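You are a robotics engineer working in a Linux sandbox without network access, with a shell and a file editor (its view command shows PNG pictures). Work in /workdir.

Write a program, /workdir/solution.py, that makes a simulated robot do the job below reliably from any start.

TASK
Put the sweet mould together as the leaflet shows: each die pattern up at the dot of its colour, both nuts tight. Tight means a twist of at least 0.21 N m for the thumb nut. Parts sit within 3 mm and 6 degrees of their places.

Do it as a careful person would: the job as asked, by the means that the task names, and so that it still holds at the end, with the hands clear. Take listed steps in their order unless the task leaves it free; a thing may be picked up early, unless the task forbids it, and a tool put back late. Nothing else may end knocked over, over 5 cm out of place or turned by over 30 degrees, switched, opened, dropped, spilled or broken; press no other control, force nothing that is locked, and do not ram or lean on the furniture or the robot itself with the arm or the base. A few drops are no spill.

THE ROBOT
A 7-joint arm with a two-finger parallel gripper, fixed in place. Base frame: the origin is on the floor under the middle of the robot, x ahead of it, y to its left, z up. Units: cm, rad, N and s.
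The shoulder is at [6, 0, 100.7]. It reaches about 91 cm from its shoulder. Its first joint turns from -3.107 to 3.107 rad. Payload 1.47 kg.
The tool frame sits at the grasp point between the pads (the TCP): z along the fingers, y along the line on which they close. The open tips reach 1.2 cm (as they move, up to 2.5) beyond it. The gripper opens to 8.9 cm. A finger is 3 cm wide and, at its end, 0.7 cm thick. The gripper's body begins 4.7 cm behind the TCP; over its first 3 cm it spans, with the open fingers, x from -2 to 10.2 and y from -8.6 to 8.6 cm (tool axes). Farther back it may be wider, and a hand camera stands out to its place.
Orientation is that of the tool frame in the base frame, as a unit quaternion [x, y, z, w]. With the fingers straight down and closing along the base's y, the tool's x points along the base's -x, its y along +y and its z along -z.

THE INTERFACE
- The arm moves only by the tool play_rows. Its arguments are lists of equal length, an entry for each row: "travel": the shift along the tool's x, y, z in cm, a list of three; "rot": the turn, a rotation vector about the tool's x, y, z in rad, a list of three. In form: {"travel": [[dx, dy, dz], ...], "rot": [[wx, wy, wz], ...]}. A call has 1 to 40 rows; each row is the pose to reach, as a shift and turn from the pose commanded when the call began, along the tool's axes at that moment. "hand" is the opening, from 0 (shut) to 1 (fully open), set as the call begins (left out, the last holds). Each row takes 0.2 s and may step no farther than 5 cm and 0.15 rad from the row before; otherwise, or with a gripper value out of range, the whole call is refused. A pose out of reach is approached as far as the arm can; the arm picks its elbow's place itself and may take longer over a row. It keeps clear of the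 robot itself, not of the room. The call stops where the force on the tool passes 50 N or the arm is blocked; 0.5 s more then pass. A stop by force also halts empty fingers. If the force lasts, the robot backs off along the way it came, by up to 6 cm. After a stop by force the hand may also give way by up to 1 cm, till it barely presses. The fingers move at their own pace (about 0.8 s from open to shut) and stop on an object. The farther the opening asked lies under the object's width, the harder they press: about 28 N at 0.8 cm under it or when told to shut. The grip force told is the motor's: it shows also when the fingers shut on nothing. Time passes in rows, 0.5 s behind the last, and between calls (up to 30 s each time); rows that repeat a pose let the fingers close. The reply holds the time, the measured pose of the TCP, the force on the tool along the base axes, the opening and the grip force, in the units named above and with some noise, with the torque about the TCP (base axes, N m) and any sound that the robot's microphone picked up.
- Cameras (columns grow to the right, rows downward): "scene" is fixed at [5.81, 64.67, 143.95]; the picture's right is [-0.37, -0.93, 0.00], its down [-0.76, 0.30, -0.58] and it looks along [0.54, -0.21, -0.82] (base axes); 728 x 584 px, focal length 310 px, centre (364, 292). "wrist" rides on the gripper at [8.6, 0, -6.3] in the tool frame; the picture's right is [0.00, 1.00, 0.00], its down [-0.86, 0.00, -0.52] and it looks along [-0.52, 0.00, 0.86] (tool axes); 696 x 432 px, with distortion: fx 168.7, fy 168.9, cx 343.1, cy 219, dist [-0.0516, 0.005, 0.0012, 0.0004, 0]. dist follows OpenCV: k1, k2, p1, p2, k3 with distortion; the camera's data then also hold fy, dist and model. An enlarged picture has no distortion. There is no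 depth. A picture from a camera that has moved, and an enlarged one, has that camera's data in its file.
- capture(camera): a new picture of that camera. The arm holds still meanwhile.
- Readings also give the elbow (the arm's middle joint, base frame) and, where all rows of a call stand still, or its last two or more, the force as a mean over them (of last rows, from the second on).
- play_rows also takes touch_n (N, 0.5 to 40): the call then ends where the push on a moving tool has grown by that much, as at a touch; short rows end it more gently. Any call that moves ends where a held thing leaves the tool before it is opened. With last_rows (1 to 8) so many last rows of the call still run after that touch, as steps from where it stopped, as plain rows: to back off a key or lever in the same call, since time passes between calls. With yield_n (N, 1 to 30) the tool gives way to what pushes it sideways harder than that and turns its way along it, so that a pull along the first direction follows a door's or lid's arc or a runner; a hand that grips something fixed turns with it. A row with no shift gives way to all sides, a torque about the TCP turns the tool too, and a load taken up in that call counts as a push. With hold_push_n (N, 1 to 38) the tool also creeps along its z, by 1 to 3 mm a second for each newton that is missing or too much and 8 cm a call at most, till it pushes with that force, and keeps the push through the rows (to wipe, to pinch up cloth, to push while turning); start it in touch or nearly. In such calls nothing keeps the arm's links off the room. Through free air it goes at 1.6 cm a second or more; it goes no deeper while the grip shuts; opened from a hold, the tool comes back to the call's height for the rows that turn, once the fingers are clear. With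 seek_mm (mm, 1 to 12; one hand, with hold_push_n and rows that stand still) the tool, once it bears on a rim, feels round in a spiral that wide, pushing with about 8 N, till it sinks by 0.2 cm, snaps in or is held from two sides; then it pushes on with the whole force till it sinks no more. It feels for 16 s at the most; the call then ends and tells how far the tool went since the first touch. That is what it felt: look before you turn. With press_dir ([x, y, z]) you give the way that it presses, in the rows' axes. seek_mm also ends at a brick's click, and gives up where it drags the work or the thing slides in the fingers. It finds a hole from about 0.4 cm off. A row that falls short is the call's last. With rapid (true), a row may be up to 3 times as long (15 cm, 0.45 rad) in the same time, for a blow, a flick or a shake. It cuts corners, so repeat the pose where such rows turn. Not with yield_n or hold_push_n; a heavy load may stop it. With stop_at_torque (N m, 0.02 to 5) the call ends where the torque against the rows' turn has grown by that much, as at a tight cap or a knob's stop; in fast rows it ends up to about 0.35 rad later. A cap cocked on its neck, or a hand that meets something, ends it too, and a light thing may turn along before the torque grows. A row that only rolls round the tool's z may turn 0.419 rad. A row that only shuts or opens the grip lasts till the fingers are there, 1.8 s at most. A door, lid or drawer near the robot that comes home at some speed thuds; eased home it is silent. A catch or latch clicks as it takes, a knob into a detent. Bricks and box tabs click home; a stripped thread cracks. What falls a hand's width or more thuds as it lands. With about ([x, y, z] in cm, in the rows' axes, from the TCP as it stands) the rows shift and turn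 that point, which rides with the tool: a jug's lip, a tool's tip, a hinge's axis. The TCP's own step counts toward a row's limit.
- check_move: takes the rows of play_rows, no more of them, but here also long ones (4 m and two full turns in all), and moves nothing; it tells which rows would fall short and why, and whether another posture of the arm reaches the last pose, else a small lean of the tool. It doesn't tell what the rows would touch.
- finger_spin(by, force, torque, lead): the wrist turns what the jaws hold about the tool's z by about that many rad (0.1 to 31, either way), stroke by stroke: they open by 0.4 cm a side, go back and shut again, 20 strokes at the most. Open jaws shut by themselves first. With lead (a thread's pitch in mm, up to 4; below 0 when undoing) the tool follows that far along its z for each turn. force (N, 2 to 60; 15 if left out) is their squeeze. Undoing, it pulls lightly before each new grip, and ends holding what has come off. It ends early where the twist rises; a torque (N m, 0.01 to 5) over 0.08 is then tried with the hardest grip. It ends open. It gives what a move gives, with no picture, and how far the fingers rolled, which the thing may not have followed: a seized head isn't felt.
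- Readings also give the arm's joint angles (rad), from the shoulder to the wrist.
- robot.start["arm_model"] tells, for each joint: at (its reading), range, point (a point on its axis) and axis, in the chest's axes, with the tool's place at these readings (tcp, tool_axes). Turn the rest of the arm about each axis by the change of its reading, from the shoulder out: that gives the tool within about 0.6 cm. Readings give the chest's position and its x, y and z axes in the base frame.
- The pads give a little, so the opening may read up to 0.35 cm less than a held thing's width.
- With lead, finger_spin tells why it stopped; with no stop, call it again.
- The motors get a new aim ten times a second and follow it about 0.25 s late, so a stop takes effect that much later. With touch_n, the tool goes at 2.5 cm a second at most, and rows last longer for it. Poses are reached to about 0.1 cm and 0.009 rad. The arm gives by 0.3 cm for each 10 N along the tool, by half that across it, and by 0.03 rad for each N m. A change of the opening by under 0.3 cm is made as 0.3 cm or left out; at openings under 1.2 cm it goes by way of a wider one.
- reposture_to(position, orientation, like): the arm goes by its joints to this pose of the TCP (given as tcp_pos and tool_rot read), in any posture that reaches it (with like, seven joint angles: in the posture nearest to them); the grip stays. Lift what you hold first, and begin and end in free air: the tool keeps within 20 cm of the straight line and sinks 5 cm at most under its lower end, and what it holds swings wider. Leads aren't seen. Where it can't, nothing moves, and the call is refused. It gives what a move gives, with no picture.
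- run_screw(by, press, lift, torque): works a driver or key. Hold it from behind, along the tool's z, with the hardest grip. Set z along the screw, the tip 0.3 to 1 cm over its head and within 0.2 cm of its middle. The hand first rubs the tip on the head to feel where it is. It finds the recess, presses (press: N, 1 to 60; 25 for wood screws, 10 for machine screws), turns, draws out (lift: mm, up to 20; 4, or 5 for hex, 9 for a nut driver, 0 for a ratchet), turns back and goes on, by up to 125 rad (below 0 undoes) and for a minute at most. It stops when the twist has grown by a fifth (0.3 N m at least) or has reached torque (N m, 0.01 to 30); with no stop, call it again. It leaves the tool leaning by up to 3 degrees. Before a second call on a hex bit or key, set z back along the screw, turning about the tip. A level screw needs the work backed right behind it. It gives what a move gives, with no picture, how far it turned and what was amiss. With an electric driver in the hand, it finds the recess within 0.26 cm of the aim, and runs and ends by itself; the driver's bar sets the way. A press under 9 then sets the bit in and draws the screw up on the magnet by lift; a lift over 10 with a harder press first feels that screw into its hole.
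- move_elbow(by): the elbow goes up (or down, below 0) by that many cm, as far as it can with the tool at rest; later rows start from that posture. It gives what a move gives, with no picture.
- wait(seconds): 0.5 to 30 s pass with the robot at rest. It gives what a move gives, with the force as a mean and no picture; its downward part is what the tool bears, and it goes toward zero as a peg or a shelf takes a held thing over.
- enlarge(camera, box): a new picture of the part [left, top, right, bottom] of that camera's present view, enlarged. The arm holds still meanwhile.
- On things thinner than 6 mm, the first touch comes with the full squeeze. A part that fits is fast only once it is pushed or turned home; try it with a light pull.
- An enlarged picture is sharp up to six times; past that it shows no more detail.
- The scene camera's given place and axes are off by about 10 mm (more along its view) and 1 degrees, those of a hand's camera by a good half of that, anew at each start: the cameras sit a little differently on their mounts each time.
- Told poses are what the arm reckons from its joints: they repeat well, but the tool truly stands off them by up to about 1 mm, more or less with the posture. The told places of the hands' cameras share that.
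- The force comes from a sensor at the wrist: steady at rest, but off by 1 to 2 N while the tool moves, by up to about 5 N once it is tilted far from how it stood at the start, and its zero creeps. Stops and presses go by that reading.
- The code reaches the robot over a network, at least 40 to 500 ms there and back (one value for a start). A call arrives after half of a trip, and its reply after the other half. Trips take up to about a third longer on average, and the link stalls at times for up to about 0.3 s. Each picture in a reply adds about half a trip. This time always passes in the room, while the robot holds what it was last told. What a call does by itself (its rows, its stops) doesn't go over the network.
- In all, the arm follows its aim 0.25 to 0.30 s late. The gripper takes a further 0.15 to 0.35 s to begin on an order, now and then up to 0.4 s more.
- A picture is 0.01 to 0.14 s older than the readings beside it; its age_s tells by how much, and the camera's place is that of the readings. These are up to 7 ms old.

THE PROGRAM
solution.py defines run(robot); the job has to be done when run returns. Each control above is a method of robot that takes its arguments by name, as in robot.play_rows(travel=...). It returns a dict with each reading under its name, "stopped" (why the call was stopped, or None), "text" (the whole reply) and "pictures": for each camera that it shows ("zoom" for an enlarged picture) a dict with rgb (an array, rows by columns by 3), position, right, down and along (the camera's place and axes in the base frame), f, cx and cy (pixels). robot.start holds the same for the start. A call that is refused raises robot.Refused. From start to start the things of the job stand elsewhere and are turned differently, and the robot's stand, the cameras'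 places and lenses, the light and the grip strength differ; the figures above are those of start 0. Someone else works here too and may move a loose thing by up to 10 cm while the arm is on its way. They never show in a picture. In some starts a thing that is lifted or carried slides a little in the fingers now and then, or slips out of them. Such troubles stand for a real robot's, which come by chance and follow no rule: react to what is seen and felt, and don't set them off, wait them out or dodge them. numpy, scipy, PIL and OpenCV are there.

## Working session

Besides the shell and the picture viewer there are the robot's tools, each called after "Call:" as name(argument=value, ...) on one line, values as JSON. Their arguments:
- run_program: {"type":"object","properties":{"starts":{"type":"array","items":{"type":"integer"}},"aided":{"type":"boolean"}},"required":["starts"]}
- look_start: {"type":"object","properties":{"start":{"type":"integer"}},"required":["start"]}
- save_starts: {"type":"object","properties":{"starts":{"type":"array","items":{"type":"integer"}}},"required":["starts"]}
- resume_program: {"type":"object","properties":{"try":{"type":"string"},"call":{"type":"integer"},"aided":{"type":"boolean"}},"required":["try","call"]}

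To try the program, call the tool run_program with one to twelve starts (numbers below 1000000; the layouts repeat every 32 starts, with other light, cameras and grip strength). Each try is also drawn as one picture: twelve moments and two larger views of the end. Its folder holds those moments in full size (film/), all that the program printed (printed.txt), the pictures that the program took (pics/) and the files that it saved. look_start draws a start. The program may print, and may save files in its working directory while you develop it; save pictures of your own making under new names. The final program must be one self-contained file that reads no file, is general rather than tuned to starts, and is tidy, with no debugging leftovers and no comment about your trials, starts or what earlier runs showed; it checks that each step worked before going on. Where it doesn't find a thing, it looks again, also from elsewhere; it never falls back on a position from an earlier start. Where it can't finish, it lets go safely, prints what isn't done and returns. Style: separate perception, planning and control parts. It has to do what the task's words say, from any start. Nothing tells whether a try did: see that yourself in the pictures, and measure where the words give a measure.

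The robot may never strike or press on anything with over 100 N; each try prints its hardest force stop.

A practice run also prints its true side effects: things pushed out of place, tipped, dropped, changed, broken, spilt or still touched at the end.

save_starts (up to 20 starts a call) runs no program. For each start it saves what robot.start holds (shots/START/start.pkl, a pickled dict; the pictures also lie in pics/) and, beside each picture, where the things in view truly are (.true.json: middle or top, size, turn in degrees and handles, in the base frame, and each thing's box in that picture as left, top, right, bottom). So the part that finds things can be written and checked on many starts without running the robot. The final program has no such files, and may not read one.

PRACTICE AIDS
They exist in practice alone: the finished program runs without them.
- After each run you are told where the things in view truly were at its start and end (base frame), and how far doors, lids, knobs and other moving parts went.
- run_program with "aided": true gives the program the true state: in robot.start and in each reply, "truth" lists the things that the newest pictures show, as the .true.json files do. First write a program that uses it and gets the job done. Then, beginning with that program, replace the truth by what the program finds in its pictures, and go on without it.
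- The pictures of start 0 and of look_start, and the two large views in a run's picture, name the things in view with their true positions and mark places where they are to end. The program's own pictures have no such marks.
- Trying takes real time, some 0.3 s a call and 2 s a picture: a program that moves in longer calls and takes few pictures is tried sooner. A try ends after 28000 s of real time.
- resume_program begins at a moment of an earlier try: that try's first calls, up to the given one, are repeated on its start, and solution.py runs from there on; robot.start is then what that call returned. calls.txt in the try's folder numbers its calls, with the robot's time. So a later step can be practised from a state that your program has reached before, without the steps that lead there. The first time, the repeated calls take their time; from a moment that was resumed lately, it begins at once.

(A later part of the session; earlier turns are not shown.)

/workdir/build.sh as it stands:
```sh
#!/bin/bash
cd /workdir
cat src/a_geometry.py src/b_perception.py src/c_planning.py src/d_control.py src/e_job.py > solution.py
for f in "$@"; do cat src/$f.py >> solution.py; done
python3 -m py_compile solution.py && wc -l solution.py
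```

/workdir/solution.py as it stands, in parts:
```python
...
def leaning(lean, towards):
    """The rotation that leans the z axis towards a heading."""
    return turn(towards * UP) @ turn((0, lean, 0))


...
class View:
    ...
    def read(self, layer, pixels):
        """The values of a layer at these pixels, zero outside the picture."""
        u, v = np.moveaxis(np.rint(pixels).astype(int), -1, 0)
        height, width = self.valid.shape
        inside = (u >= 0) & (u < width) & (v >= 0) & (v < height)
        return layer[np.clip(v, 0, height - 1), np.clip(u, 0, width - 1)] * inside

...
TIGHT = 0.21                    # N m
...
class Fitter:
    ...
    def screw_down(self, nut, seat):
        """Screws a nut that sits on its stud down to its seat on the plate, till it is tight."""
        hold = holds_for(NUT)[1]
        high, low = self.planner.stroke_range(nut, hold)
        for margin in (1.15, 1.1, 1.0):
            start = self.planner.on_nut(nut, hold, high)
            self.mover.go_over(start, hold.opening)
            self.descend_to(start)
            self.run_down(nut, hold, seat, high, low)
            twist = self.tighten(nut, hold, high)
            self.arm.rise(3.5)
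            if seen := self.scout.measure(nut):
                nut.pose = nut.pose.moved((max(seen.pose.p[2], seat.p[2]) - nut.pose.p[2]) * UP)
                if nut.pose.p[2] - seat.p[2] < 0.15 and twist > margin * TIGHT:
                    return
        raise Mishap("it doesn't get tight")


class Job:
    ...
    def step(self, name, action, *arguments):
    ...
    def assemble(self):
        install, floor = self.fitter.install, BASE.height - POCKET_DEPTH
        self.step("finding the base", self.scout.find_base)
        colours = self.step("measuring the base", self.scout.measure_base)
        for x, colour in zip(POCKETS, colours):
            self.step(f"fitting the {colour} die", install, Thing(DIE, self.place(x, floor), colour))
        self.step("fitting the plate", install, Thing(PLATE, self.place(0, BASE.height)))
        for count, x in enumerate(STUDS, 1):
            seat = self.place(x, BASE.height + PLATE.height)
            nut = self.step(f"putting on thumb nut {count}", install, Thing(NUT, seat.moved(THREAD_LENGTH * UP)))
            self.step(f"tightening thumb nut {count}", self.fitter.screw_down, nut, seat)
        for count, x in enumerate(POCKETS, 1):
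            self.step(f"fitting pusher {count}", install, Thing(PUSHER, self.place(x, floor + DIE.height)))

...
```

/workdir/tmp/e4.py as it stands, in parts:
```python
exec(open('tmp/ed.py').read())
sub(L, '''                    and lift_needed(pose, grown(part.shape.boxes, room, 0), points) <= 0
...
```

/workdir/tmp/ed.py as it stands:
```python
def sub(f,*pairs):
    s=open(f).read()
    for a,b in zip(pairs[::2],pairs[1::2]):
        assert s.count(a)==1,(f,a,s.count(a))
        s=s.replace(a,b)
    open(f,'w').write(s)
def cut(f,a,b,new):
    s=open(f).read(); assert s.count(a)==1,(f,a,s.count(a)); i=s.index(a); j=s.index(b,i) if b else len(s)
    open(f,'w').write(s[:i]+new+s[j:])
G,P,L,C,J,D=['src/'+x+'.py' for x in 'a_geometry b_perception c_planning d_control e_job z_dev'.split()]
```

View /workdir/tmp/nr.png

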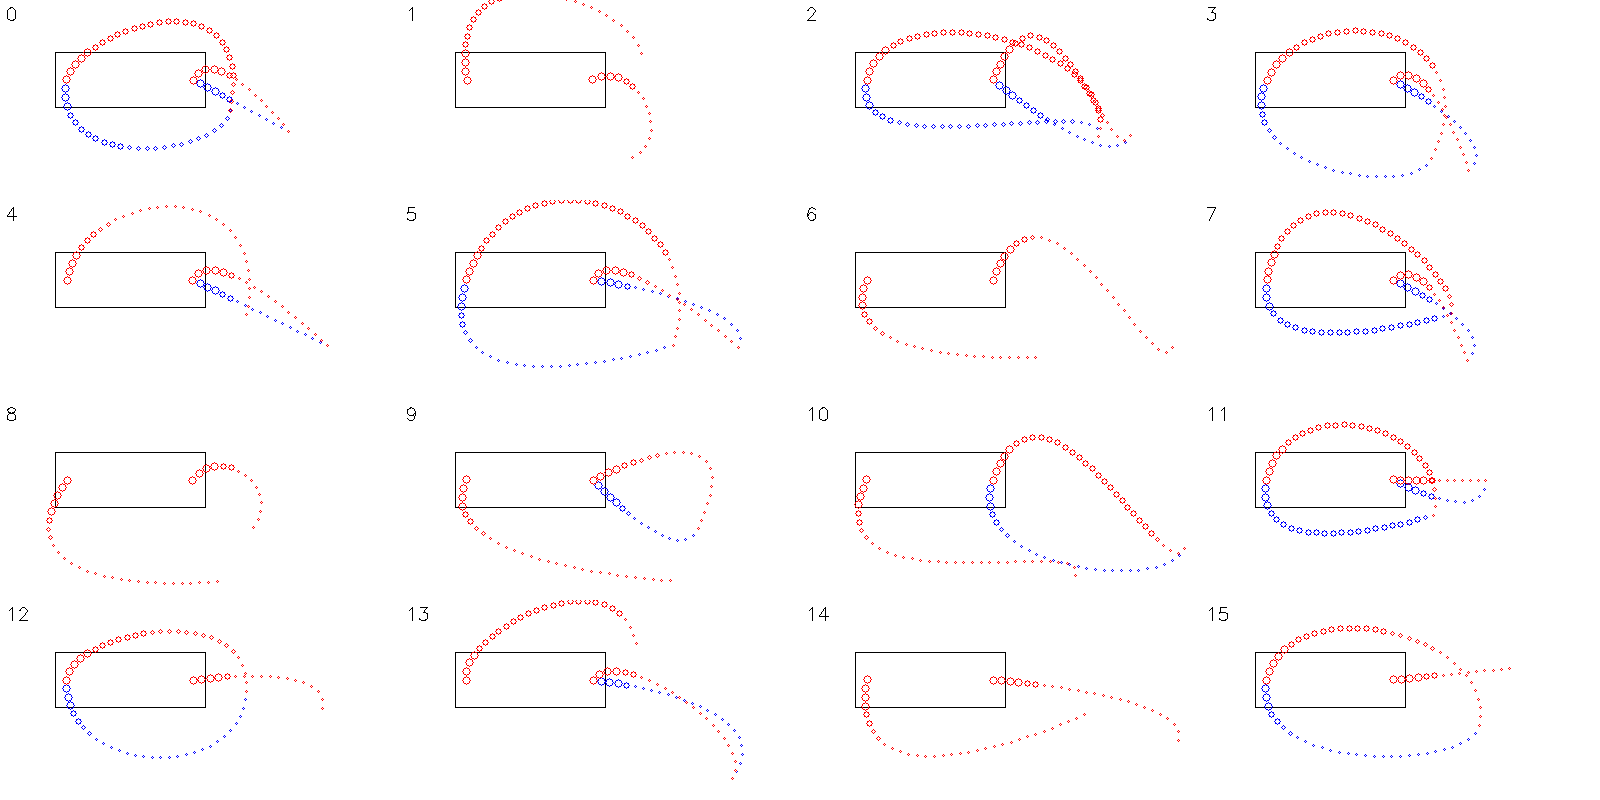

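```bash
cd /workdir && cat src/b_perception.py
```

```text
# =============================================================================
# Perception
# =============================================================================

HUES = {"pink": 356.0, "yellow": 45.0, "green": 79.0}
OVERHEAD_SCALE = 10.0           # pixels per cm on the table
LEAST_RELIEF = 0.22
LEAST_SCORE = {BASE: 0.65, PLATE: 0.65, DIE: 0.7, NUT: 0.7, PUSHER: 0.55, LEAFLET: 0.5}


class View:
    """A picture without distortion. Its camera stands at told * mount; the fingers at tool are in front of it."""

    def __init__(self, rgb, told, mount, focal, centre, tool, opening, valid=None):
        self.image = cv2.GaussianBlur(rgb.astype(np.float32), (0, 0), 0.7)
        self.told, self.mount, self.focal, self.centre = told, mount, focal, np.array(centre, float)
        self.tool, self.opening = tool, opening
        self.valid = np.ones(rgb.shape[:2], bool) if valid is None else valid
        self._field = None

    @property
    def camera(self):
        return self.told * self.mount

    def project(self, points):
        local = self.camera.undo(points)
        return local[..., :2] / np.maximum(local[..., 2:], 0.3) * self.focal + self.centre

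    def on_level(self, pixels, z):
        """The points at height z that these pixels show."""
        flat = (np.asarray(pixels, float) - self.centre) / self.focal
        rays = np.concatenate([flat, np.ones_like(flat[..., :1])], -1) @ self.camera.R.T
        return self.camera.p + rays * (z - self.camera.p[2]) / np.minimum(rays[..., 2:], -0.05)

    def read(self, layer, pixels):
        """The values of a layer at these pixels, zero outside the picture."""
        u, v = np.moveaxis(np.rint(pixels).astype(int), -1, 0)
        height, width = self.valid.shape
        inside = (u >= 0) & (u < width) & (v >= 0) & (v < height)
        return layer[np.clip(v, 0, height - 1), np.clip(u, 0, width - 1)] * inside

    def shows(self, points):
        """Which points are in the picture and not behind the fingers."""
        local, eye = self.tool.undo(points), self.tool.undo(self.camera.p)
        free = last_exits(local, unit(eye - local), np.vstack([finger_boxes(self.opening), BODY_BOXES[:1]])) < 0.1
        return free & self.read(self.valid, self.project(points))

    def scale_at(self, point):
        return self.focal / max(self.camera.undo(point)[2], 1.0)

    def shrunk(self, factor):
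        if factor > 0.9:
            return self
        image, valid = (cv2.resize(layer, None, fx=factor, fy=factor, interpolation=cv2.INTER_AREA)
                        for layer in (self.image, self.valid.astype(np.float32)))
        return View(image, self.told, self.mount, self.focal * factor, (self.centre + 0.5) * factor - 0.5,
                    self.tool, self.opening, valid > 0.99)

    @property
    def field(self):
        """Edge direction as a complex number of twice its angle; near 1 in size on any clear edge."""
        if self._field is None:
            light = cv2.GaussianBlur(self.image.mean(2), (0, 0), 3)[..., None] + 30
            gradient = (cv2.Scharr(self.image, -1, 1, 0) + 1j * cv2.Scharr(self.image, -1, 0, 1)) / (32 * light)
            doubled = -(gradient ** 2).sum(2)
            self._field = (doubled / (abs(doubled) + 0.03 ** 2) * self.valid).astype(np.complex64)
        return self._field


def lens(focal, centre):
    return np.array([[focal, 0, centre[0]], [0, focal, centre[1]], [0, 0, 1]])


def overhead(views, table_z, middle, half_size):
    """Stitches views taken from one place into a view straight down from there."""
    camera = Pose(views[0].camera.p, np.diag([1, -1, -1]))
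    pixels, focal = int(2 * half_size * OVERHEAD_SCALE), (camera.p[2] - table_z) * OVERHEAD_SCALE
    centre = pixels / 2 + (camera.p[:2] - middle[:2]) * (1, -1) * OVERHEAD_SCALE
    total, weights = np.zeros((pixels, pixels, 3), np.float32), np.zeros((pixels, pixels), np.float32)
    for view in views:
        view = view.shrunk(1.5 * OVERHEAD_SCALE / view.scale_at(np.array([*middle[:2], table_z])))
        warp = lens(view.focal, view.centre) @ view.camera.R.T @ camera.R @ np.linalg.inv(lens(focal, centre))
        weight = cv2.distanceTransform(np.pad(view.valid, 1).astype(np.uint8), cv2.DIST_L2, 3)[1:-1, 1:-1] ** 2
        image, weight = (cv2.warpPerspective(layer, warp, weights.shape, flags=cv2.WARP_INVERSE_MAP | cv2.INTER_LINEAR)
                         for layer in (view.image, weight))
        steps = np.arange(pixels)
        weight *= warp[2, 0] * steps + warp[2, 1] * steps[:, None] + warp[2, 2] > 0
        total += image * weight[..., None]
        weights += weight
    valid = cv2.erode((weights > 1).astype(np.uint8), np.ones((7, 7))) > 0
    image = total / np.maximum(weights, 1e-3)[..., None]
    return View(image, camera, ORIGIN, focal, centre, views[0].tool, views[0].opening, valid)


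def hidden(points, eye, things):
    """Which points have one of the things between them and the eye."""
    towards = unit(eye - points)
    rays = points[:, None] + np.geomspace(0.06, 30, 52)[:, None] * towards[:, None]
    blocked = np.zeros(len(points), bool)
    for thing in things:
        near = np.linalg.norm(np.cross(thing.middle - points, towards), axis=1) < thing.shape.radius + 3
        blocked[near] |= thing.contains(rays[near]).any(1)
    return blocked


def facing_edges(thing, eye):
    """The points and tangents of the edges that the thing turns to the eye."""
    edges = thing.shape.edges(thing.pose.undo(eye))
    points, tangents = thing.pose.apply(edges[:, :3]), edges[:, 3:] @ thing.pose.R.T
    facing = ~hidden(points, eye, [thing])
    return points[facing], tangents[facing]


def visible_edges(thing, view, others=()):
    points, tangents = facing_edges(thing, view.camera.p)
    free = view.shows(points) & ~hidden(points, view.camera.p, others)
    return points[free], tangents[free]


def share_in_sight(thing, view, others):
    return len(visible_edges(thing, view, others)[0]) / len(facing_edges(thing, view.camera.p)[0])


def outline_score(view, points, tangents):
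    """From about 0 to 1: how well the picture's edges run along these (over the last but one axis)."""
    pixels = view.project(points)
    along = view.project(points + 0.02 * tangents) - pixels
    along = along[..., 0] - 1j * along[..., 1]
    agreement = (view.read(view.field, pixels) * (along / (abs(along) + 1e-9)) ** 2).real
    return agreement.sum(-1) / np.maximum(view.read(view.valid, pixels).sum(-1), 0.5 * points.shape[-2] + 1)


def is_there(thing, view, others=()):
    """Scores the thing on the picture, and tells whether that is good enough; less will do in the hand's shadow."""
    allowance = 0.22 * (np.linalg.norm(thing.middle - view.tool.p) < 12)
    view = view.shrunk(2 * OVERHEAD_SCALE / view.scale_at(thing.middle))
    thing.score = float(outline_score(view, *visible_edges(thing, view, others)))
    return thing.score > LEAST_SCORE[thing.shape] - allowance and share_in_sight(thing, view, others) > 0.3


def snap(thing, view, shifts, others=()):
    """Moves the thing by whichever of the shifts suits the picture best."""
    view = view.shrunk(OVERHEAD_SCALE / view.scale_at(thing.middle))
    points, tangents = visible_edges(thing, view, others)
    scores = outline_score(view, points + shifts[:, None], tangents)
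    thing.pose = thing.pose.moved(shifts[scores.argmax()])


def shift_grid(axis_a, axis_b, reach, step=0.1):
    steps = np.arange(-reach, reach + step / 2, step)
    return np.array([a * np.asarray(axis_a) + b * np.asarray(axis_b) for a in steps for b in steps])


def nearest_edges(view, pixels, normals, reach):
    """For each pixel, the offset along its normal to a clear edge close by, and a weight."""
    offsets = np.arange(-reach - 1, reach + 1.01, 0.5)
    lines = pixels[:, None] + offsets[:, None] * normals[:, None]
    sideways = normals[:, None, ::-1] * (1, -1)
    profiles = np.mean([cv2.remap(view.image, (lines + k * sideways).astype(np.float32), None, cv2.INTER_CUBIC,
                                  borderMode=cv2.BORDER_REPLICATE) for k in (-1.5, 0, 1.5)], axis=0)
    slope, offsets = np.linalg.norm(profiles[:, 2:] - profiles[:, :-2], axis=2), offsets[1:-1]
    peaks = (slope[:, 1:-1] >= slope[:, 2:]) & (slope[:, 1:-1] > slope[:, :-2])
    merit = peaks * np.sqrt(slope[:, 1:-1]) * np.exp(-(offsets[1:-1] / reach) ** 2)
    rows, best = np.arange(len(pixels)), merit.argmax(1) + 1
    before, peak, after = (slope[rows, best + k] for k in (-1, 0, 1))
    found = offsets[best] + np.clip(0.25 * (before - after) / np.minimum(before - 2 * peak + after, -1e-6), -0.5, 0.5)
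    usable = peaks.any(1) & view.read(view.valid, pixels + found[:, None] * normals)
    return found, usable * np.clip((peak - 1.5) / 8, 0, 1)


def edge_equations(thing, view, others, reach):
    """Pixel errors of the thing's edges, their weights, and their rates of change with
    the thing's pose (shift, turn) and the camera's (shift, turn, along its own axes)."""
    points, tangents = visible_edges(thing, view, others)
    if not len(points):
        return np.zeros(0), np.zeros(0), np.zeros((0, 12))
    pixels = view.project(points)
    along = view.project(points + 0.02 * tangents) - pixels
    normals = unit(along[:, ::-1] * (1, -1) + 1e-9)
    errors, weights = nearest_edges(view, pixels, normals, max(1.5, reach * view.scale_at(thing.middle)))
    local = view.camera.undo(points)
    rates = np.column_stack([normals, -(normals * local[:, :2]).sum(1) / local[:, 2]]) * view.focal / local[:, 2:]
    outer = rates @ view.camera.R.T
    return errors, weights, np.hstack([outer, np.cross(points - thing.middle, outer), -rates, -np.cross(local, rates)])


ON_TABLE = np.diag([1.0, 1.0, 0, 0, 0, 0.05])
UPRIGHT = np.diag([1.0, 1.0, 1.0, 0, 0, 0.05])
ANY_WAY = np.diag([0.5, 0.5, 0.5, 0.2, 0.2, 0.2])
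SUNK_IN_HAND = np.diag([0.03, 0.1, 0.5, 0.003, 0.002, 0.003])
SWUNG_IN_HAND = np.diag([0.5, 0.1, 0.5, 0.003, 0.05, 0.003])
MOUNT_PLAY = np.diag([0.3, 0.3, 0.3, 0.01, 0.01, 0.01])


def fit(thing, views, play, others=(), reaches=(0.2, 0.1, 0.06, 0.04), mount_play=np.zeros((6, 6))):
    """Refines the thing's pose, and with mount_play the camera's mount, on the pictures' edges.
    The columns of play are the shifts and turns that are to be expected."""
    basis = np.block([[play, np.zeros((6, 6))], [np.zeros((6, 6)), mount_play]])
    done = np.zeros(12)
    for reach in reaches:
        errors, weights, rates = map(np.concatenate, zip(*(edge_equations(thing, v, others, reach) for v in views)))
        rates, step = rates @ basis, np.zeros(12)
        tolerance = max(0.5, 0.3 * reach * max(view.scale_at(thing.middle) for view in views))
        for _ in range(6):
            weighted = rates.T * weights / (tolerance ** 2 + (errors - rates @ step) ** 2)
            step = np.linalg.solve(weighted @ rates + np.eye(12), weighted @ errors - done)
        done += step
        change = basis @ step
        middle = thing.middle + change[:3]
        thing.pose = thing.pose.moved(0, change[3:6])
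        thing.pose = thing.pose.moved(middle - thing.middle)
        for view in views:
            view.mount = view.mount * Pose(change[6:9], turn(change[9:]))


def ring_map(top, radius, z, table_z):
    """Over the table's pixels in an overhead view: how clear a level circle at height z above each is."""
    growth = (top.camera.p[2] - table_z) / (top.camera.p[2] - z)
    size = radius * growth * OVERHEAD_SCALE
    v, u = np.mgrid[-int(size) - 3:int(size) + 4, -int(size) - 3:int(size) + 4]
    band = np.exp(-((np.hypot(u, v) - size) / 1.0) ** 2)
    kernel = -band * np.exp(2j * np.arctan2(v, u)) / band.sum()
    response = sum(cv2.filter2D(part(top.field).copy(), -1, part(kernel)) for part in (np.real, np.imag))
    scaling = np.column_stack([np.eye(2) / growth, top.centre * (1 - 1 / growth)])
    return cv2.warpAffine(response, scaling, response.shape[::-1])


def peaks_of(response, top, table_z, least, most):
    rows, columns = np.nonzero((response >= cv2.dilate(response, np.ones((9, 9)))) & (response > least))
    order = np.argsort(-response[rows, columns])[:most]
    return top.on_level(np.column_stack([columns, rows])[order], table_z)


def find_block(shape, top, table_z, others=()):
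    """The best match for the base or the plate, lying flat, in an overhead view."""
    rings = ring_map(top, 1.95, table_z + shape.height - 0.1, table_z)
    rotations = turn(np.outer(np.arange(0, 2 * np.pi, 0.02), UP))
    points, tangents = (np.einsum("aij,nj->ani", rotations, part) for part in np.hsplit(shape.top_edges[::2], 2))
    matches = []
    for spot in peaks_of(rings, top, table_z, 0.15, 25):
        for hole in POCKETS:
            middles = spot - hole * rotations[:, :, 0]
            scores = outline_score(top, points + middles[:, None], tangents)
            matches.append((scores.max(), Thing(shape, Pose(middles[scores.argmax()], rotations[scores.argmax()]))))
    things = [thing for _, thing in sorted(matches, key=lambda match: -match[0])[:4]]
    for thing in things:
        fit(thing, [top], ON_TABLE + np.diag([0, 0, 0.3 * (shape is BASE), 0, 0, 0]), others, (0.4, 0.25, 0.15))
    things = [thing for thing in things if is_there(thing, top, others) and not overlaps(thing, others)]
    return max(things, key=lambda thing: thing.score, default=None)


def overlaps(thing, others):
    core = thing.middle + 0.7 * (thing.skin - thing.middle)
    return any(other.shape.spans(other.pose.undo(core)).mean() > 0.1 for other in others)


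def colour_at(view, points):
    """Hue in degrees and saturation at these points, or None if they don't show."""
    pixels = view.project(points)[view.shows(points)]
    if len(pixels) < 3:
        return None
    rgb = np.median([view.read(view.image[..., k], pixels) for k in range(3)], axis=1)
    return cv2.cvtColor(np.float32(rgb / 255)[None, None], cv2.COLOR_RGB2HSV)[0, 0, :2]


def hue_error(hue, colour):
    return abs(wrap(hue - HUES[colour], 360))


def die_colour(die, view):
    """The colour of a die's top, or None if what stands there has none of the dies' colours."""
    sample = colour_at(view, die.pose.apply(circle(0, DIE.height, 1.1)[:, :3]))
    if sample is None:
        return None
    colour = min(HUES, key=lambda name: hue_error(sample[0], name))
    plain_wood = colour == "yellow" and sample[1] < 0.55
    return None if plain_wood or sample[1] < 0.15 or hue_error(sample[0], colour) > 25 else colour


def dot_colours(base, views):
    """The colours of the dots, pocket by pocket."""
    samples = [[colour_at(view, base.pose.apply(circle(x, BASE.height, DOT_RADIUS / 2, DOT_Y)[:, :3]))
                for view in views] for x in POCKETS]
    return min(itertools.permutations(HUES), key=lambda order: sum(
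        hue_error(sample[0], colour) for colour, dot in zip(order, samples) for sample in dot if sample is not None))


CUES = {DIE: [(1.75, 2.75)], NUT: [(1.44, 1.8), (0.43, 1.8)], PUSHER: [(1.8, 1.7), (1.2, 5.2), (0.9, 5.5)]}


def find_round_parts(top, table_z, others):
    """The dies, nuts and pushers that stand on the table in an overhead view."""
    matches = []
    for shape, cues in CUES.items():
        response = np.mean([ring_map(top, radius, table_z + z, table_z) for radius, z in cues], axis=0)
        for spot in peaks_of(response, top, table_z, 0.2, 25):
            thing = Thing(shape, Pose(spot))
            if overlaps(thing, others) or share_in_sight(thing, top, others) < 0.6:
                continue
            fit(thing, [top], ON_TABLE, others, (0.2, 0.12))
            if shape is DIE:
                thing.colour = die_colour(thing, top)
            if is_there(thing, top, others) and (shape is not DIE or thing.colour):
                matches.append(thing)
    found = []
    for thing in sorted(matches, key=lambda match: -match.score):
        if not overlaps(thing, found):
            found.append(thing)
    return found


def find_leaflet(top, base, others):
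    """The leaflet that stands behind the base, told from the wood by its paler colour."""
    paleness = cv2.GaussianBlur(top.image[..., 2] / (top.image[..., 0] + 1), (0, 0), 3)
    outline = LEAFLET.edges(None)[::2, :3]
    inwards = np.where(outline[:, 2:] < 1e-6, LEAFLET.slope, -np.sign(outline[:, :1]) * (1, 0, 0))
    spots = base.pose.apply([(x, y, 0) for x in np.arange(-30, 30, 1.0) for y in np.arange(3, 36, 0.7)])
    best = 0.0, None
    for yaw in base.pose.yaw + np.arange(-0.6, 0.6, 0.04):
        rotation = turn(yaw * UP)
        inner, outer = (top.project(spots[:, None] + (outline + side * inwards) @ rotation.T) for side in (0.6, -0.8))
        contrast = np.clip(top.read(paleness, inner) - top.read(paleness, outer), -0.15, 0.15)
        scores = (contrast * top.read(top.valid, inner) * top.read(top.valid, outer)).mean(1)
        if scores.max() > best[0]:
            best = scores.max(), Thing(LEAFLET, Pose(spots[scores.argmax()], rotation))
    if best[0] < 0.05:
        return None
    fit(best[1], [top], ON_TABLE, others, (0.7, 0.4, 0.2))
    return best[1] if is_there(best[1], top, others) else None


def locate(thing, view, others, reach):
    """Finds a thing again within reach of where it stood."""
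    snap(thing, view, shift_grid((1, 0, 0), (0, 1, 0), reach), others)
    fit(thing, [view], ON_TABLE, others, (0.3, 0.15, 0.08, 0.05))
    return is_there(thing, view, others)


def locate_in_hand(part, view, others):
    """Finds a held part. It is taken to be where it was, or else to have sunk between the
    pads, unless the picture clearly speaks for a slide sideways or a swing."""
    x, _, z = view.tool.R.T
    guesses = []
    for doubt, shifts, play in ((0, np.zeros((1, 3)), SUNK_IN_HAND),
                                (0.04, np.outer(np.arange(-0.6, 1.3, 0.1), z), SUNK_IN_HAND),
                                (0.15, shift_grid(x, z, 1.4) + 0.5 * z, SWUNG_IN_HAND)):
        guess = part.at(part.pose)
        snap(guess, view, shifts, others)
        fit(guess, [view], np.kron(np.eye(2), view.tool.R) @ play, others, (0.2, 0.1, 0.06, 0.04))
        if is_there(guess, view, others):
            guesses.append((guess.score - doubt, guess.pose))
    if guesses:
        part.pose = max(guesses, key=lambda guess: guess[0])[1]
    return bool(guesses)


def changed_spots(top, before, table_z):
    """The points of the table round which an overhead view differs most from an earlier one from the same place."""
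    spot = top.on_level(top.centre, table_z)
    shift = np.column_stack([np.eye(2), top.project(spot) - before.project(spot)])
    image, valid = (cv2.warpAffine(layer, shift, top.valid.shape) for layer in (before.image, np.float32(before.valid)))
    ratio = np.log(cv2.GaussianBlur(top.image, (0, 0), 1.2) + 15) - np.log(cv2.GaussianBlur(image, (0, 0), 1.2) + 15)
    light = ratio.mean(2)
    difference = np.linalg.norm(ratio - light[..., None], axis=2) + abs(light - cv2.GaussianBlur(light, (0, 0), 6))
    grid = np.mgrid[:len(valid):5, :len(valid):5].T
    clear = top.shows(top.on_level(grid.reshape(-1, 2), table_z)).reshape(grid.shape[:2])
    clear = cv2.erode(cv2.resize(np.float32(clear), valid.shape) * valid, np.ones((25, 25))) > 0.99
    return peaks_of(cv2.GaussianBlur(np.clip(difference - 0.05, 0, 0.12) * clear, (0, 0), 12), top, table_z, 0.006, 20)


def without(view, things):
    """The view with the edges of known things blanked out."""
    valid = np.uint8(view.valid)
    for thing in things:
        points, tangents = visible_edges(thing, view, [other for other in things if other is not thing])
        strokes = np.int32(np.rint(view.project(points[:, None] + [[-0.25], [0.25]] * tangents[:, None])))
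        cv2.polylines(valid, list(strokes), False, 0, max(1, round(0.16 * view.scale_at(thing.middle))))
    return View(view.image, view.told, view.mount, view.focal, view.centre, view.tool, view.opening, valid > 0)


RESTS = {shape: (0, 1.745 if shape is PUSHER else np.pi / 2, np.pi) for shape in (DIE, NUT, PUSHER, TUMBLED_PLATE)}
TUMBLES = [leaning(lean, towards) for lean in np.linspace(0, np.pi, 15)
           for towards in np.linspace(0, 2 * np.pi, int(28 * np.sin(lean)) + 1, endpoint=False)]


def likeliest(part, views, trials, scale, count):
    """Distinct poses of a part that suit the views best. Each trial is a rotation and places for the middle."""
    middle, matches, guesses = trials[0][1].mean(0), [], []
    views = [view.shrunk(scale / view.scale_at(middle)) for view in views]
    for rotation, places in trials:
        if part.shape is not DIE or rotation[2, 2] > -0.01:     # a die's outline is the same either way up
            edges = [facing_edges(part.about(np.zeros(3), rotation), view.camera.p - middle) for view in views]
            scores = np.mean([outline_score(view, points[::2] + places[:, None], tangents[::2])
                              for view, (points, tangents) in zip(views, edges)], axis=0)
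            matches.append((scores.max(), part.about(places[scores.argmax()], rotation)))
    for _, guess in sorted(matches, key=lambda match: -match[0]):
        if all(guess.pose.R[:, 2] @ other.pose.R[:, 2] < 0.94 for other in guesses):
            guesses.append(guess)
    return guesses[:count]


def tumbled_guesses(part, views, spots):
    """Likely poses of a round part that is turned any way, with its middle at one of the spots."""
    return likeliest(part, views, [(rotation, spots) for rotation in TUMBLES], 5, 8)


def resting_guesses(part, views, spot, table_z):
    """Likely poses of a round part that rests on the table, about where the first view shows that spot."""
    grid, trials = shift_grid((1, 0, 0), (0, 1, 0), 2.6, 0.13), []
    for lean in RESTS[part.shape]:
        height = part.about(spot, leaning(lean, 0)).lowered_to(table_z).middle[2]
        places = views[0].on_level(views[0].project(spot), height) + grid
        trials += [(leaning(lean, towards), places) for towards in np.arange(0, 2 * np.pi * np.sin(lean) + 0.01, 0.13)]
    return likeliest(part, views, trials, 9, 6)


def rest_near(part):
    """The lean at which a part rests on a level top, if it is near one."""
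    return next((lean for lean in RESTS[part.shape] if abs(part.pose.lean - lean) < 0.12), None)


def best_fit(guesses, views, others, table_z):
    """Of these guesses, each refined, the one that the views bear out best.
    It may not be inside anything, and is more likely to lie at rest than propped up."""
    views = [view.shrunk(1.5 * OVERHEAD_SCALE / view.scale_at(guesses[0].middle)) for view in views]
    for guess in guesses:
        fit(guess, views, ANY_WAY, others, (0.4, 0.25, 0.15, 0.08))
        guess.score = np.mean([outline_score(view, *visible_edges(guess, view, others)) for view in views])
        guess.score *= np.mean([share_in_sight(guess, view, others) for view in views]) ** 0.25
        if len(views) > 1:
            guess.score -= max(0, table_z - 0.2 - guess.skin[:, 2].min()) + 0.1 * (rest_near(guess) is None)
            guess.score -= sum(thing.contains(guess.skin).mean() for thing in others)
    return max(guesses, key=lambda guess: guess.score)


def find_stray(part, view, spot, table_z):
    """The likeliest pose of a round part that an overhead view shows near a spot of the table."""
    pixels = view.project(spot + shift_grid((1, 0, 0), (0, 1, 0), 2.0, 0.2))
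    spots = np.vstack([view.on_level(pixels, table_z + height) for height in (1.5, 5.5)])
    guesses = tumbled_guesses(part, [view], spots) + resting_guesses(part, [view], spot, table_z)
    return best_fit(guesses, [view], (), table_z)


def find_tumbled_plate(views, base, others):
    """The plate, where it stands on its side or is propped up alongside the base; or None."""
    views, plate, guesses = [without(view, others) for view in views], Thing(TUMBLED_PLATE, ORIGIN), []
    for side in (-1, 1):
        line_across, trials = np.outer(side * np.arange(4, 20, 0.15), (0, 1, 0)), []
        for yaw, roll in itertools.product(np.arange(-0.5, 0.5, 0.035), np.pi * np.arange(-5, 7) / 12):
            rotation = turn(yaw * UP) @ turn((roll, 0, 0))
            height = plate.about(ORIGIN.p, rotation).lowered_to(0).middle
            trials.append((base.pose.R @ rotation, base.pose.apply(line_across + height)))
        guesses += likeliest(plate, views, trials, 6, 4)
    for guess in guesses:
        snap(guess, views[0], np.outer(np.arange(-12, 12, 0.1), guess.pose.R[:, 0]), others)
    best = best_fit(guesses, views, others, base.pose.p[2])
    return Thing(PLATE, best.pose) if best.score > 0.4 else None


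def relief(die, view):
    """From 0 to 1: how patterned the die's top looks, and how squarely the view faces it."""
    view = view.shrunk(2 * OVERHEAD_SCALE / view.scale_at(die.middle))
    face = die.pose.apply(np.vstack([circle(0, DIE.height, radius)[:, :3] for radius in np.arange(0.3, 1.4, 0.1)]))
    facing = unit(view.camera.p - face[0]) @ die.pose.R[:, 2] * view.shows(face).mean()
    return abs(view.read(view.field, view.project(face))).mean(), facing


def pattern_up(die, views):
    """The die, turned over if need be, so that its top is the end with the pattern."""
    ends = die, die.about(die.middle, die.pose.R @ turn((0, np.pi, 0)))
    looks = np.array([[relief(end, view) for view in views] for end in ends])
    votes = ((looks[..., 0] - LEAST_RELIEF) * np.maximum(0, looks[..., 1] - 0.3)).sum(1)
    return ends[np.argmax(votes)]


def identify(guess, views, others, table_z):
    """How a round part lies that the first view has shown at guess; None if the other views don't bear that out."""
    blanked = [without(view, others) for view in views]
    pixels = views[0].project(guess.middle + shift_grid((1, 0, 0), (0, 1, 0), 0.6, 0.2))
    spots = np.vstack([views[0].on_level(pixels, table_z + height) for height in np.arange(0.7, 9.2, 0.3)])
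    guesses = tumbled_guesses(guess, blanked, spots) + resting_guesses(guess, blanked, guess.middle, table_z)
    best = best_fit([guess.at(guess.pose)] + guesses, blanked, others, table_z)
    if best.score < 0.6 * LEAST_SCORE[best.shape]:
        return None
    if best.shape is DIE:
        if best.colour not in [die_colour(best, view) for view in views]:
            return None
        best = pattern_up(best, views[1:])
    lean = best.pose.lean if rest_near(best) is None else rest_near(best)
    best = best.about(best.middle, leaning(lean, heading(best.pose.R[:, 2])))
    return best.lowered_to(table_z) if best.skin[:, 2].min() < table_z + 0.3 else best


def calibrate(base, views, others):
    """Finds how the camera truly sits on the hand, and the base, from views from several sides."""
    rows, middles = [], []
    for view in views:
        seen = base.at(base.pose)
        snap(seen, view, shift_grid((1, 0, 0), (0, 1, 0), 2.0), others)
        fit(seen, [view], UPRIGHT, others, (0.5, 0.3, 0.15))
        rows.append(np.hstack([np.eye(3), -view.camera.R]))
        middles.append(seen.middle)
    rows = np.vstack(rows + [np.hstack([np.zeros((3, 3)), 0.1 * np.eye(3)])])
    middle, shift = np.split(np.linalg.lstsq(rows, np.hstack(middles + [np.zeros(3)]), rcond=None)[0], 2)
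    base.pose = base.pose.moved(middle - base.middle)
    for view in views:
        view.mount = view.mount * Pose(shift)
    fit(base, views, UPRIGHT, others, (0.4, 0.25, 0.15, 0.1, 0.06, 0.04), MOUNT_PLAY)
    return all([is_there(base, view, others) for view in views])
```

```bash
cd /workdir && ./build.sh && awk 'length>120{print FNR": "length}' solution.py; grep -nE "truth|open\(|imwrite|pickle|start [0-9]|trial|run [0-9]" solution.py; python3 -m pyflakes solution.py 2>&1 | head; python3 - <<'EOF'
import ast,re
s=open('/workdir/solution.py').read(); t=ast.parse(s)
names=[n.name for n in ast.walk(t) if isinstance(n,(ast.FunctionDef,ast.ClassDef))]
names+=[x.id for n in t.body if isinstance(n,ast.Assign) for tg in n.targets for x in ast.walk(tg) if isinstance(x,ast.Name)]
print('unused:',[n for n in set(names) if len(re.findall(r'\b'+n+r'\b',s))<2 and not n.startswith('__')])
EOF
```

```text
1780 solution.py
684:def likeliest(part, views, trials, scale, count):
685:    """Distinct poses of a part that suit the views best. Each trial is a rotation and places for the middle."""
686:    middle, matches, guesses = trials[0][1].mean(0), [], []
688:    for rotation, places in trials:
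707:    grid, trials = shift_grid((1, 0, 0), (0, 1, 0), 2.6, 0.13), []
711:        trials += [(leaning(lean, towards), places) for towards in np.arange(0, 2 * np.pi * np.sin(lean) + 0.01, 0.13)]
712:    return likeliest(part, views, trials, 9, 6)
746:        line_across, trials = np.outer(side * np.arange(4, 20, 0.15), (0, 1, 0)), []
750:            trials.append((base.pose.R @ rotation, base.pose.apply(line_across + height)))
751:        guesses += likeliest(plate, views, trials, 6, 4)
python3.13: No module named pyflakes
unused: []
```

```bash
cd /workdir && sed -i 's/\btrials\b/options/g; s/Each trial is a rotation/Each option is a rotation/' src/b_perception.py && cat > tmp/e5.py <<'EOF'
exec(open('tmp/ed.py').read())
sub(P, '''        options += [(leaning(lean, towards), places) for towards in np.arange(0, 2 * np.pi * np.sin(lean) + 0.01, 0.13)]''',
'''        headings = np.arange(0, 2 * np.pi * np.sin(lean) + 0.01, 0.13)
        options += [(leaning(lean, towards), places) for towards in headings]''')
sub(J, '''        """Screws a nut that sits on its stud down to its seat on the plate, till it is tight."""''',
'''        """Screws a nut that sits on its stud down to its seat on the plate; gives the twist that it took."""''')
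sub(J, '''and twist > margin * TIGHT:
                    return
''', '''and twist > margin * TIGHT:
                    return twist
''')
sub(J, '''            self.step(f"tightening thumb nut {count}", self.fitter.screw_down, nut, seat)
''', '''            twist = self.step(f"tightening thumb nut {count}", self.fitter.screw_down, nut, seat)
            print(f"Thumb nut {count} is tight, at {twist:.2f} N m.")
''')
EOF
python3 tmp/e5.py && ./build.sh && awk 'length>120{print FNR": "length}' solution.py; grep -n -B3 "^# ====.*" solution.py | grep -vE "====|^--" | head -30; rm -rf tmp/src_040; cp -r src tmp/src_040; cp solution.py tmp/solution_040.py
```

```text
1782 solution.py
13-from scipy.spatial import ConvexHull
14-from scipy.spatial.transform import Rotation
15-
17-# Geometry
296-    enters, leaves = np.minimum(low, high).max(2), np.maximum(low, high).min(2)
297-    return np.where(enters < leaves, leaves, -np.inf).max(1)
298-
300-# Perception
809-
810-
811-
813-# Planning
1150-        return Pose(nut.pose.p, turn((self.azimuth(nut.pose.p) + twist) * UP)) * hold.tool
1151-
1152-
1154-# Control
1299-        self.on_tool, self.mount = Pose(place, self.on_tool.R), mount
1300-
1301-
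1303-# The job
```

Call:
run_program(starts=[16,17,18,19,20,21])

```text
start 16: the program ran to its end; ended at 1022 s after 699 calls; force stops 0; side effects: none; picture: runs/040_start16/film.png
truly, at the start (base frame, cm): pink die middle [3.8, 54.6, 75.4], turned 3.0 degrees; green die middle [9.5, 50.4, 75.4], turned 173.0 degrees; yellow die middle [18.1, 53.5, 75.4], turned -152.0 degrees; mould plate middle [28.8, 31.5, 75.5], turned -46.0 degrees; wooden pusher middle [53.8, 8.3, 76.8], turned 21.0 degrees; wooden pusher middle [60.5, 27.6, 76.8], turned -100.0 degrees; wooden pusher middle [68.9, 42.7, 76.8], turned 121.0 degrees; thumb nut middle [47.8, 22.9, 74.9], turned 42.0 degrees; thumb nut middle [46.5, 13.8, 74.9], turned 161.0 degrees; mould leaflet middle [50.3, 60.3, 87.3], turned -49.0 degrees
truly, at the end (base frame, cm): yellow die middle [39.0, 40.5, 77.0], turned 178.0 degrees; mould plate middle [35.1, 44.4, 78.3], turned -45.0 degrees; wooden pusher middle [35.2, 44.3, 81.1], turned 65.0 degrees; wooden pusher middle [31.3, 48.3, 81.1], turned -69.0 degrees; wooden pusher middle [68.9, 42.7, 76.8], turned 121.0 degrees; thumb nut middle [27.7, 51.8, 80.7], turned 57.0 degrees; thumb nut middle [42.6, 36.9, 80.7], turned 177.0 degrees; mould leaflet middle [50.3, 60.3, 87.3], turned -49.0 degrees
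Thumb nut 1 is tight, at 0.27 N m.
Thumb nut 2 is tight, at 0.26 N m.
fitting pusher 3: there is no free way for the hand
fitting pusher 3: there is no free way for the hand
fitting pusher 3: there is no free way for the hand
fitting pusher 3: there is no free way for the hand
fitting pusher 3: there is no free way for the hand
fitting pusher 3: there is no free way for the hand
fitting pusher 3: there is no free way for the hand
fitting pusher 3: there is no free way for the hand
fitting pusher 3: there is no free way for the hand
fitting pusher 3: there is no free way for the hand
fitting pusher 3: there is no free way for the hand
fitting pusher 3: there is no free way for the hand
Not done: fitting pusher 3, and the steps after it.

start 17: the program ran to its end; ended at 895 s after 537 calls; force stops 0; side effects: none; picture: runs/040_start17/film.png
truly, at the start (base frame, cm): pink die middle [20.4, 47.6, 75.4], turned 18.0 degrees; green die middle [28.6, 42.6, 75.4], turned 82.0 degrees; yellow die middle [40.6, 57.4, 75.4], turned -57.0 degrees; mould plate middle [38.5, 28.0, 75.5], turned -43.0 degrees; wooden pusher middle [69.9, 14.8, 76.8], turned -101.0 degrees; wooden pusher middle [61.8, 39.0, 76.8], turned -44.0 degrees; wooden pusher middle [65.7, 21.7, 76.8], turned 168.0 degrees; thumb nut middle [57.0, 17.3, 74.9], turned -92.0 degrees; thumb nut middle [54.6, 10.1, 74.9], turned -72.0 degrees
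truly, at the end (base frame, cm): mould plate middle [49.3, 37.3, 78.3], turned -45.0 degrees; wooden pusher middle [53.1, 33.4, 81.1], turned -87.0 degrees; wooden pusher middle [45.5, 41.2, 81.1], turned -30.0 degrees; wooden pusher middle [49.3, 37.3, 81.1], turned -178.0 degrees; thumb nut middle [41.9, 44.7, 80.7], turned -75.0 degrees; thumb nut middle [56.7, 29.8, 80.7], turned -73.0 degrees
Thumb nut 1 is tight, at 0.29 N m.
Thumb nut 2 is tight, at 0.30 N m.
Done: the mould is put together.

start 18: the program ran to its end; ended at 974 s after 594 calls; force stops 0; side effects: none; picture: runs/040_start18/film.png
truly, at the start (base frame, cm): pink die middle [67.6, -6.6, 75.4], turned -95.0 degrees; green die middle [52.8, -15.4, 75.4], turned 16.0 degrees; yellow die middle [57.8, -23.9, 75.4], turned -129.0 degrees; mould plate middle [35.2, -19.4, 75.5], turned -122.0 degrees; wooden pusher middle [14.3, -45.5, 76.8], turned 74.0 degrees; wooden pusher middle [33.5, -49.6, 76.8], turned -148.0 degrees; wooden pusher middle [44.9, -38.0, 76.8], turned 18.0 degrees; thumb nut middle [21.5, -29.6, 74.9], turned 110.0 degrees; thumb nut middle [25.5, -35.8, 74.9], turned 51.0 degrees; mould leaflet middle [50.2, -56.0, 87.3], turned -143.0 degrees
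truly, at the end (base frame, cm): mould plate middle [40.7, -31.7, 78.3], turned -135.0 degrees; wooden pusher middle [36.9, -35.5, 81.1], turned 104.0 degrees; wooden pusher middle [40.8, -31.6, 81.1], turned -132.0 degrees; wooden pusher middle [44.6, -27.8, 81.1], turned 19.0 degrees; thumb nut middle [33.4, -39.0, 80.7], turned 111.0 degrees; thumb nut middle [48.2, -24.2, 80.7], turned 82.0 degrees; mould leaflet middle [50.2, -56.0, 87.3], turned -143.0 degrees
fitting the pink die: it isn't where it was
Thumb nut 1 is tight, at 0.29 N m.
Thumb nut 2 is tight, at 0.29 N m.
Done: the mould is put together.

start 19: the program ran to its end; ended at 932 s after 599 calls; force stops 0; side effects: none; picture: runs/040_start19/film.png
truly, at the start (base frame, cm): pink die middle [8.8, 75.0, 75.4], turned -160.0 degrees; green die middle [15.3, 57.0, 75.4], turned 56.0 degrees; yellow die middle [10.5, 66.0, 75.4], turned -97.0 degrees; mould plate middle [15.9, 45.9, 75.5], turned -47.0 degrees; wooden pusher middle [43.9, 34.9, 76.8], turned -111.0 degrees; wooden pusher middle [40.0, 55.7, 76.8], turned -80.0 degrees; wooden pusher middle [47.4, 50.4, 76.8], turned 111.0 degrees; thumb nut middle [39.5, 43.8, 74.9], turned -2.0 degrees; thumb nut middle [37.4, 31.1, 74.9], turned -158.0 degrees; bamboo posy middle [64.1, 11.1, 79.1], turned 10.0 degrees
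truly, at the end (base frame, cm): mould plate middle [28.0, 58.5, 78.3], turned -45.0 degrees; wooden pusher middle [32.0, 54.6, 81.1], turned -95.0 degrees; wooden pusher middle [24.2, 62.4, 81.1], turned 10.0 degrees; wooden pusher middle [28.0, 58.5, 81.1], turned 126.0 degrees; thumb nut middle [20.6, 65.9, 80.7], turned 12.0 degrees; thumb nut middle [35.5, 51.1, 80.7], turned -158.0 degrees
fitting the yellow die: it isn't where it was
Thumb nut 1 is tight, at 0.30 N m.
Thumb nut 2 is tight, at 0.30 N m.
Done: the mould is put together.

start 20: the program ran to its end; ended at 1609 s after 827 calls; force stops 0; side effects: none; picture: runs/040_start20/film.png
truly, at the start (base frame, cm): pink die middle [11.6, 59.6, 75.4], turned -67.0 degrees; green die middle [22.0, 61.7, 75.4], turned -56.0 degrees; yellow die middle [30.3, 56.5, 75.4], turned -130.0 degrees; mould plate middle [44.4, 28.7, 75.5], turned 132.0 degrees; wooden pusher middle [68.4, 28.6, 76.8], turned 63.0 degrees; wooden pusher middle [66.1, 36.1, 76.8], turned -122.0 degrees; wooden pusher middle [76.7, 37.5, 76.8], turned -143.0 degrees; thumb nut middle [55.4, 31.3, 74.9], turned 61.0 degrees; thumb nut middle [62.8, 23.3, 74.9], turned 107.0 degrees
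truly, at the end (base frame, cm): mould plate middle [45.8, 47.9, 78.3], turned 135.0 degrees; wooden pusher middle [45.7, 47.9, 81.1], turned 92.0 degrees; wooden pusher middle [41.9, 51.8, 81.1], turned -139.0 degrees; wooden pusher middle [49.7, 44.0, 81.1], turned -120.0 degrees; thumb nut middle [38.3, 55.3, 80.7], turned 76.0 degrees; thumb nut middle [53.2, 40.4, 80.7], turned 142.0 degrees
Thumb nut 1 is tight, at 0.29 N m.
putting on thumb nut 2: the arm was stopped: stopped in row 11: the held thing left the tool; the commanded pose is now the measured one
Thumb nut 2 is tight, at 0.31 N m.
fitting pusher 1: the arm was stopped: stopped in row 8: the held thing left the tool; the commanded pose is now the measured one
fitting pusher 3: the arm was stopped: stopped in row 4: the held thing left the tool; the commanded pose is now the measured one
fitting pusher 3: the arm was stopped: stopped in row 5: the held thing left the tool; the commanded pose is now the measured one
Done: the mould is put together.

start 21: the program ran to its end; ended at 919 s after 558 calls; force stops 0; side effects: none; picture: runs/040_start21/film.png
truly, at the start (base frame, cm): pink die middle [7.6, 72.4, 75.4], turned -166.0 degrees; green die middle [-0.3, 66.7, 75.4], turned -140.0 degrees; yellow die middle [9.6, 61.5, 75.4], turned -129.0 degrees; mould plate middle [20.4, 48.3, 75.5], turned 161.0 degrees; wooden pusher middle [38.0, 41.2, 76.8], turned -148.0 degrees; wooden pusher middle [45.8, 29.3, 76.8], turned -93.0 degrees; wooden pusher middle [50.3, 43.0, 76.8], turned 102.0 degrees; thumb nut middle [37.0, 32.4, 74.9], turned 60.0 degrees; thumb nut middle [44.4, 37.5, 74.9], turned -4.0 degrees
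truly, at the end (base frame, cm): yellow die middle [31.9, 54.6, 77.0], turned -166.0 degrees; mould plate middle [28.1, 58.5, 78.3], turned 135.0 degrees; wooden pusher middle [24.1, 62.5, 81.1], turned -133.0 degrees; wooden pusher middle [32.0, 54.7, 81.1], turned -63.0 degrees; wooden pusher middle [28.1, 58.5, 81.1], turned 132.0 degrees; thumb nut middle [35.5, 51.1, 80.7], turned 63.0 degrees; thumb nut middle [20.6, 65.9, 80.7], turned 9.0 degrees
Thumb nut 1 is tight, at 0.31 N m.
Thumb nut 2 is tight, at 0.29 N m.
Done: the mould is put together.
```

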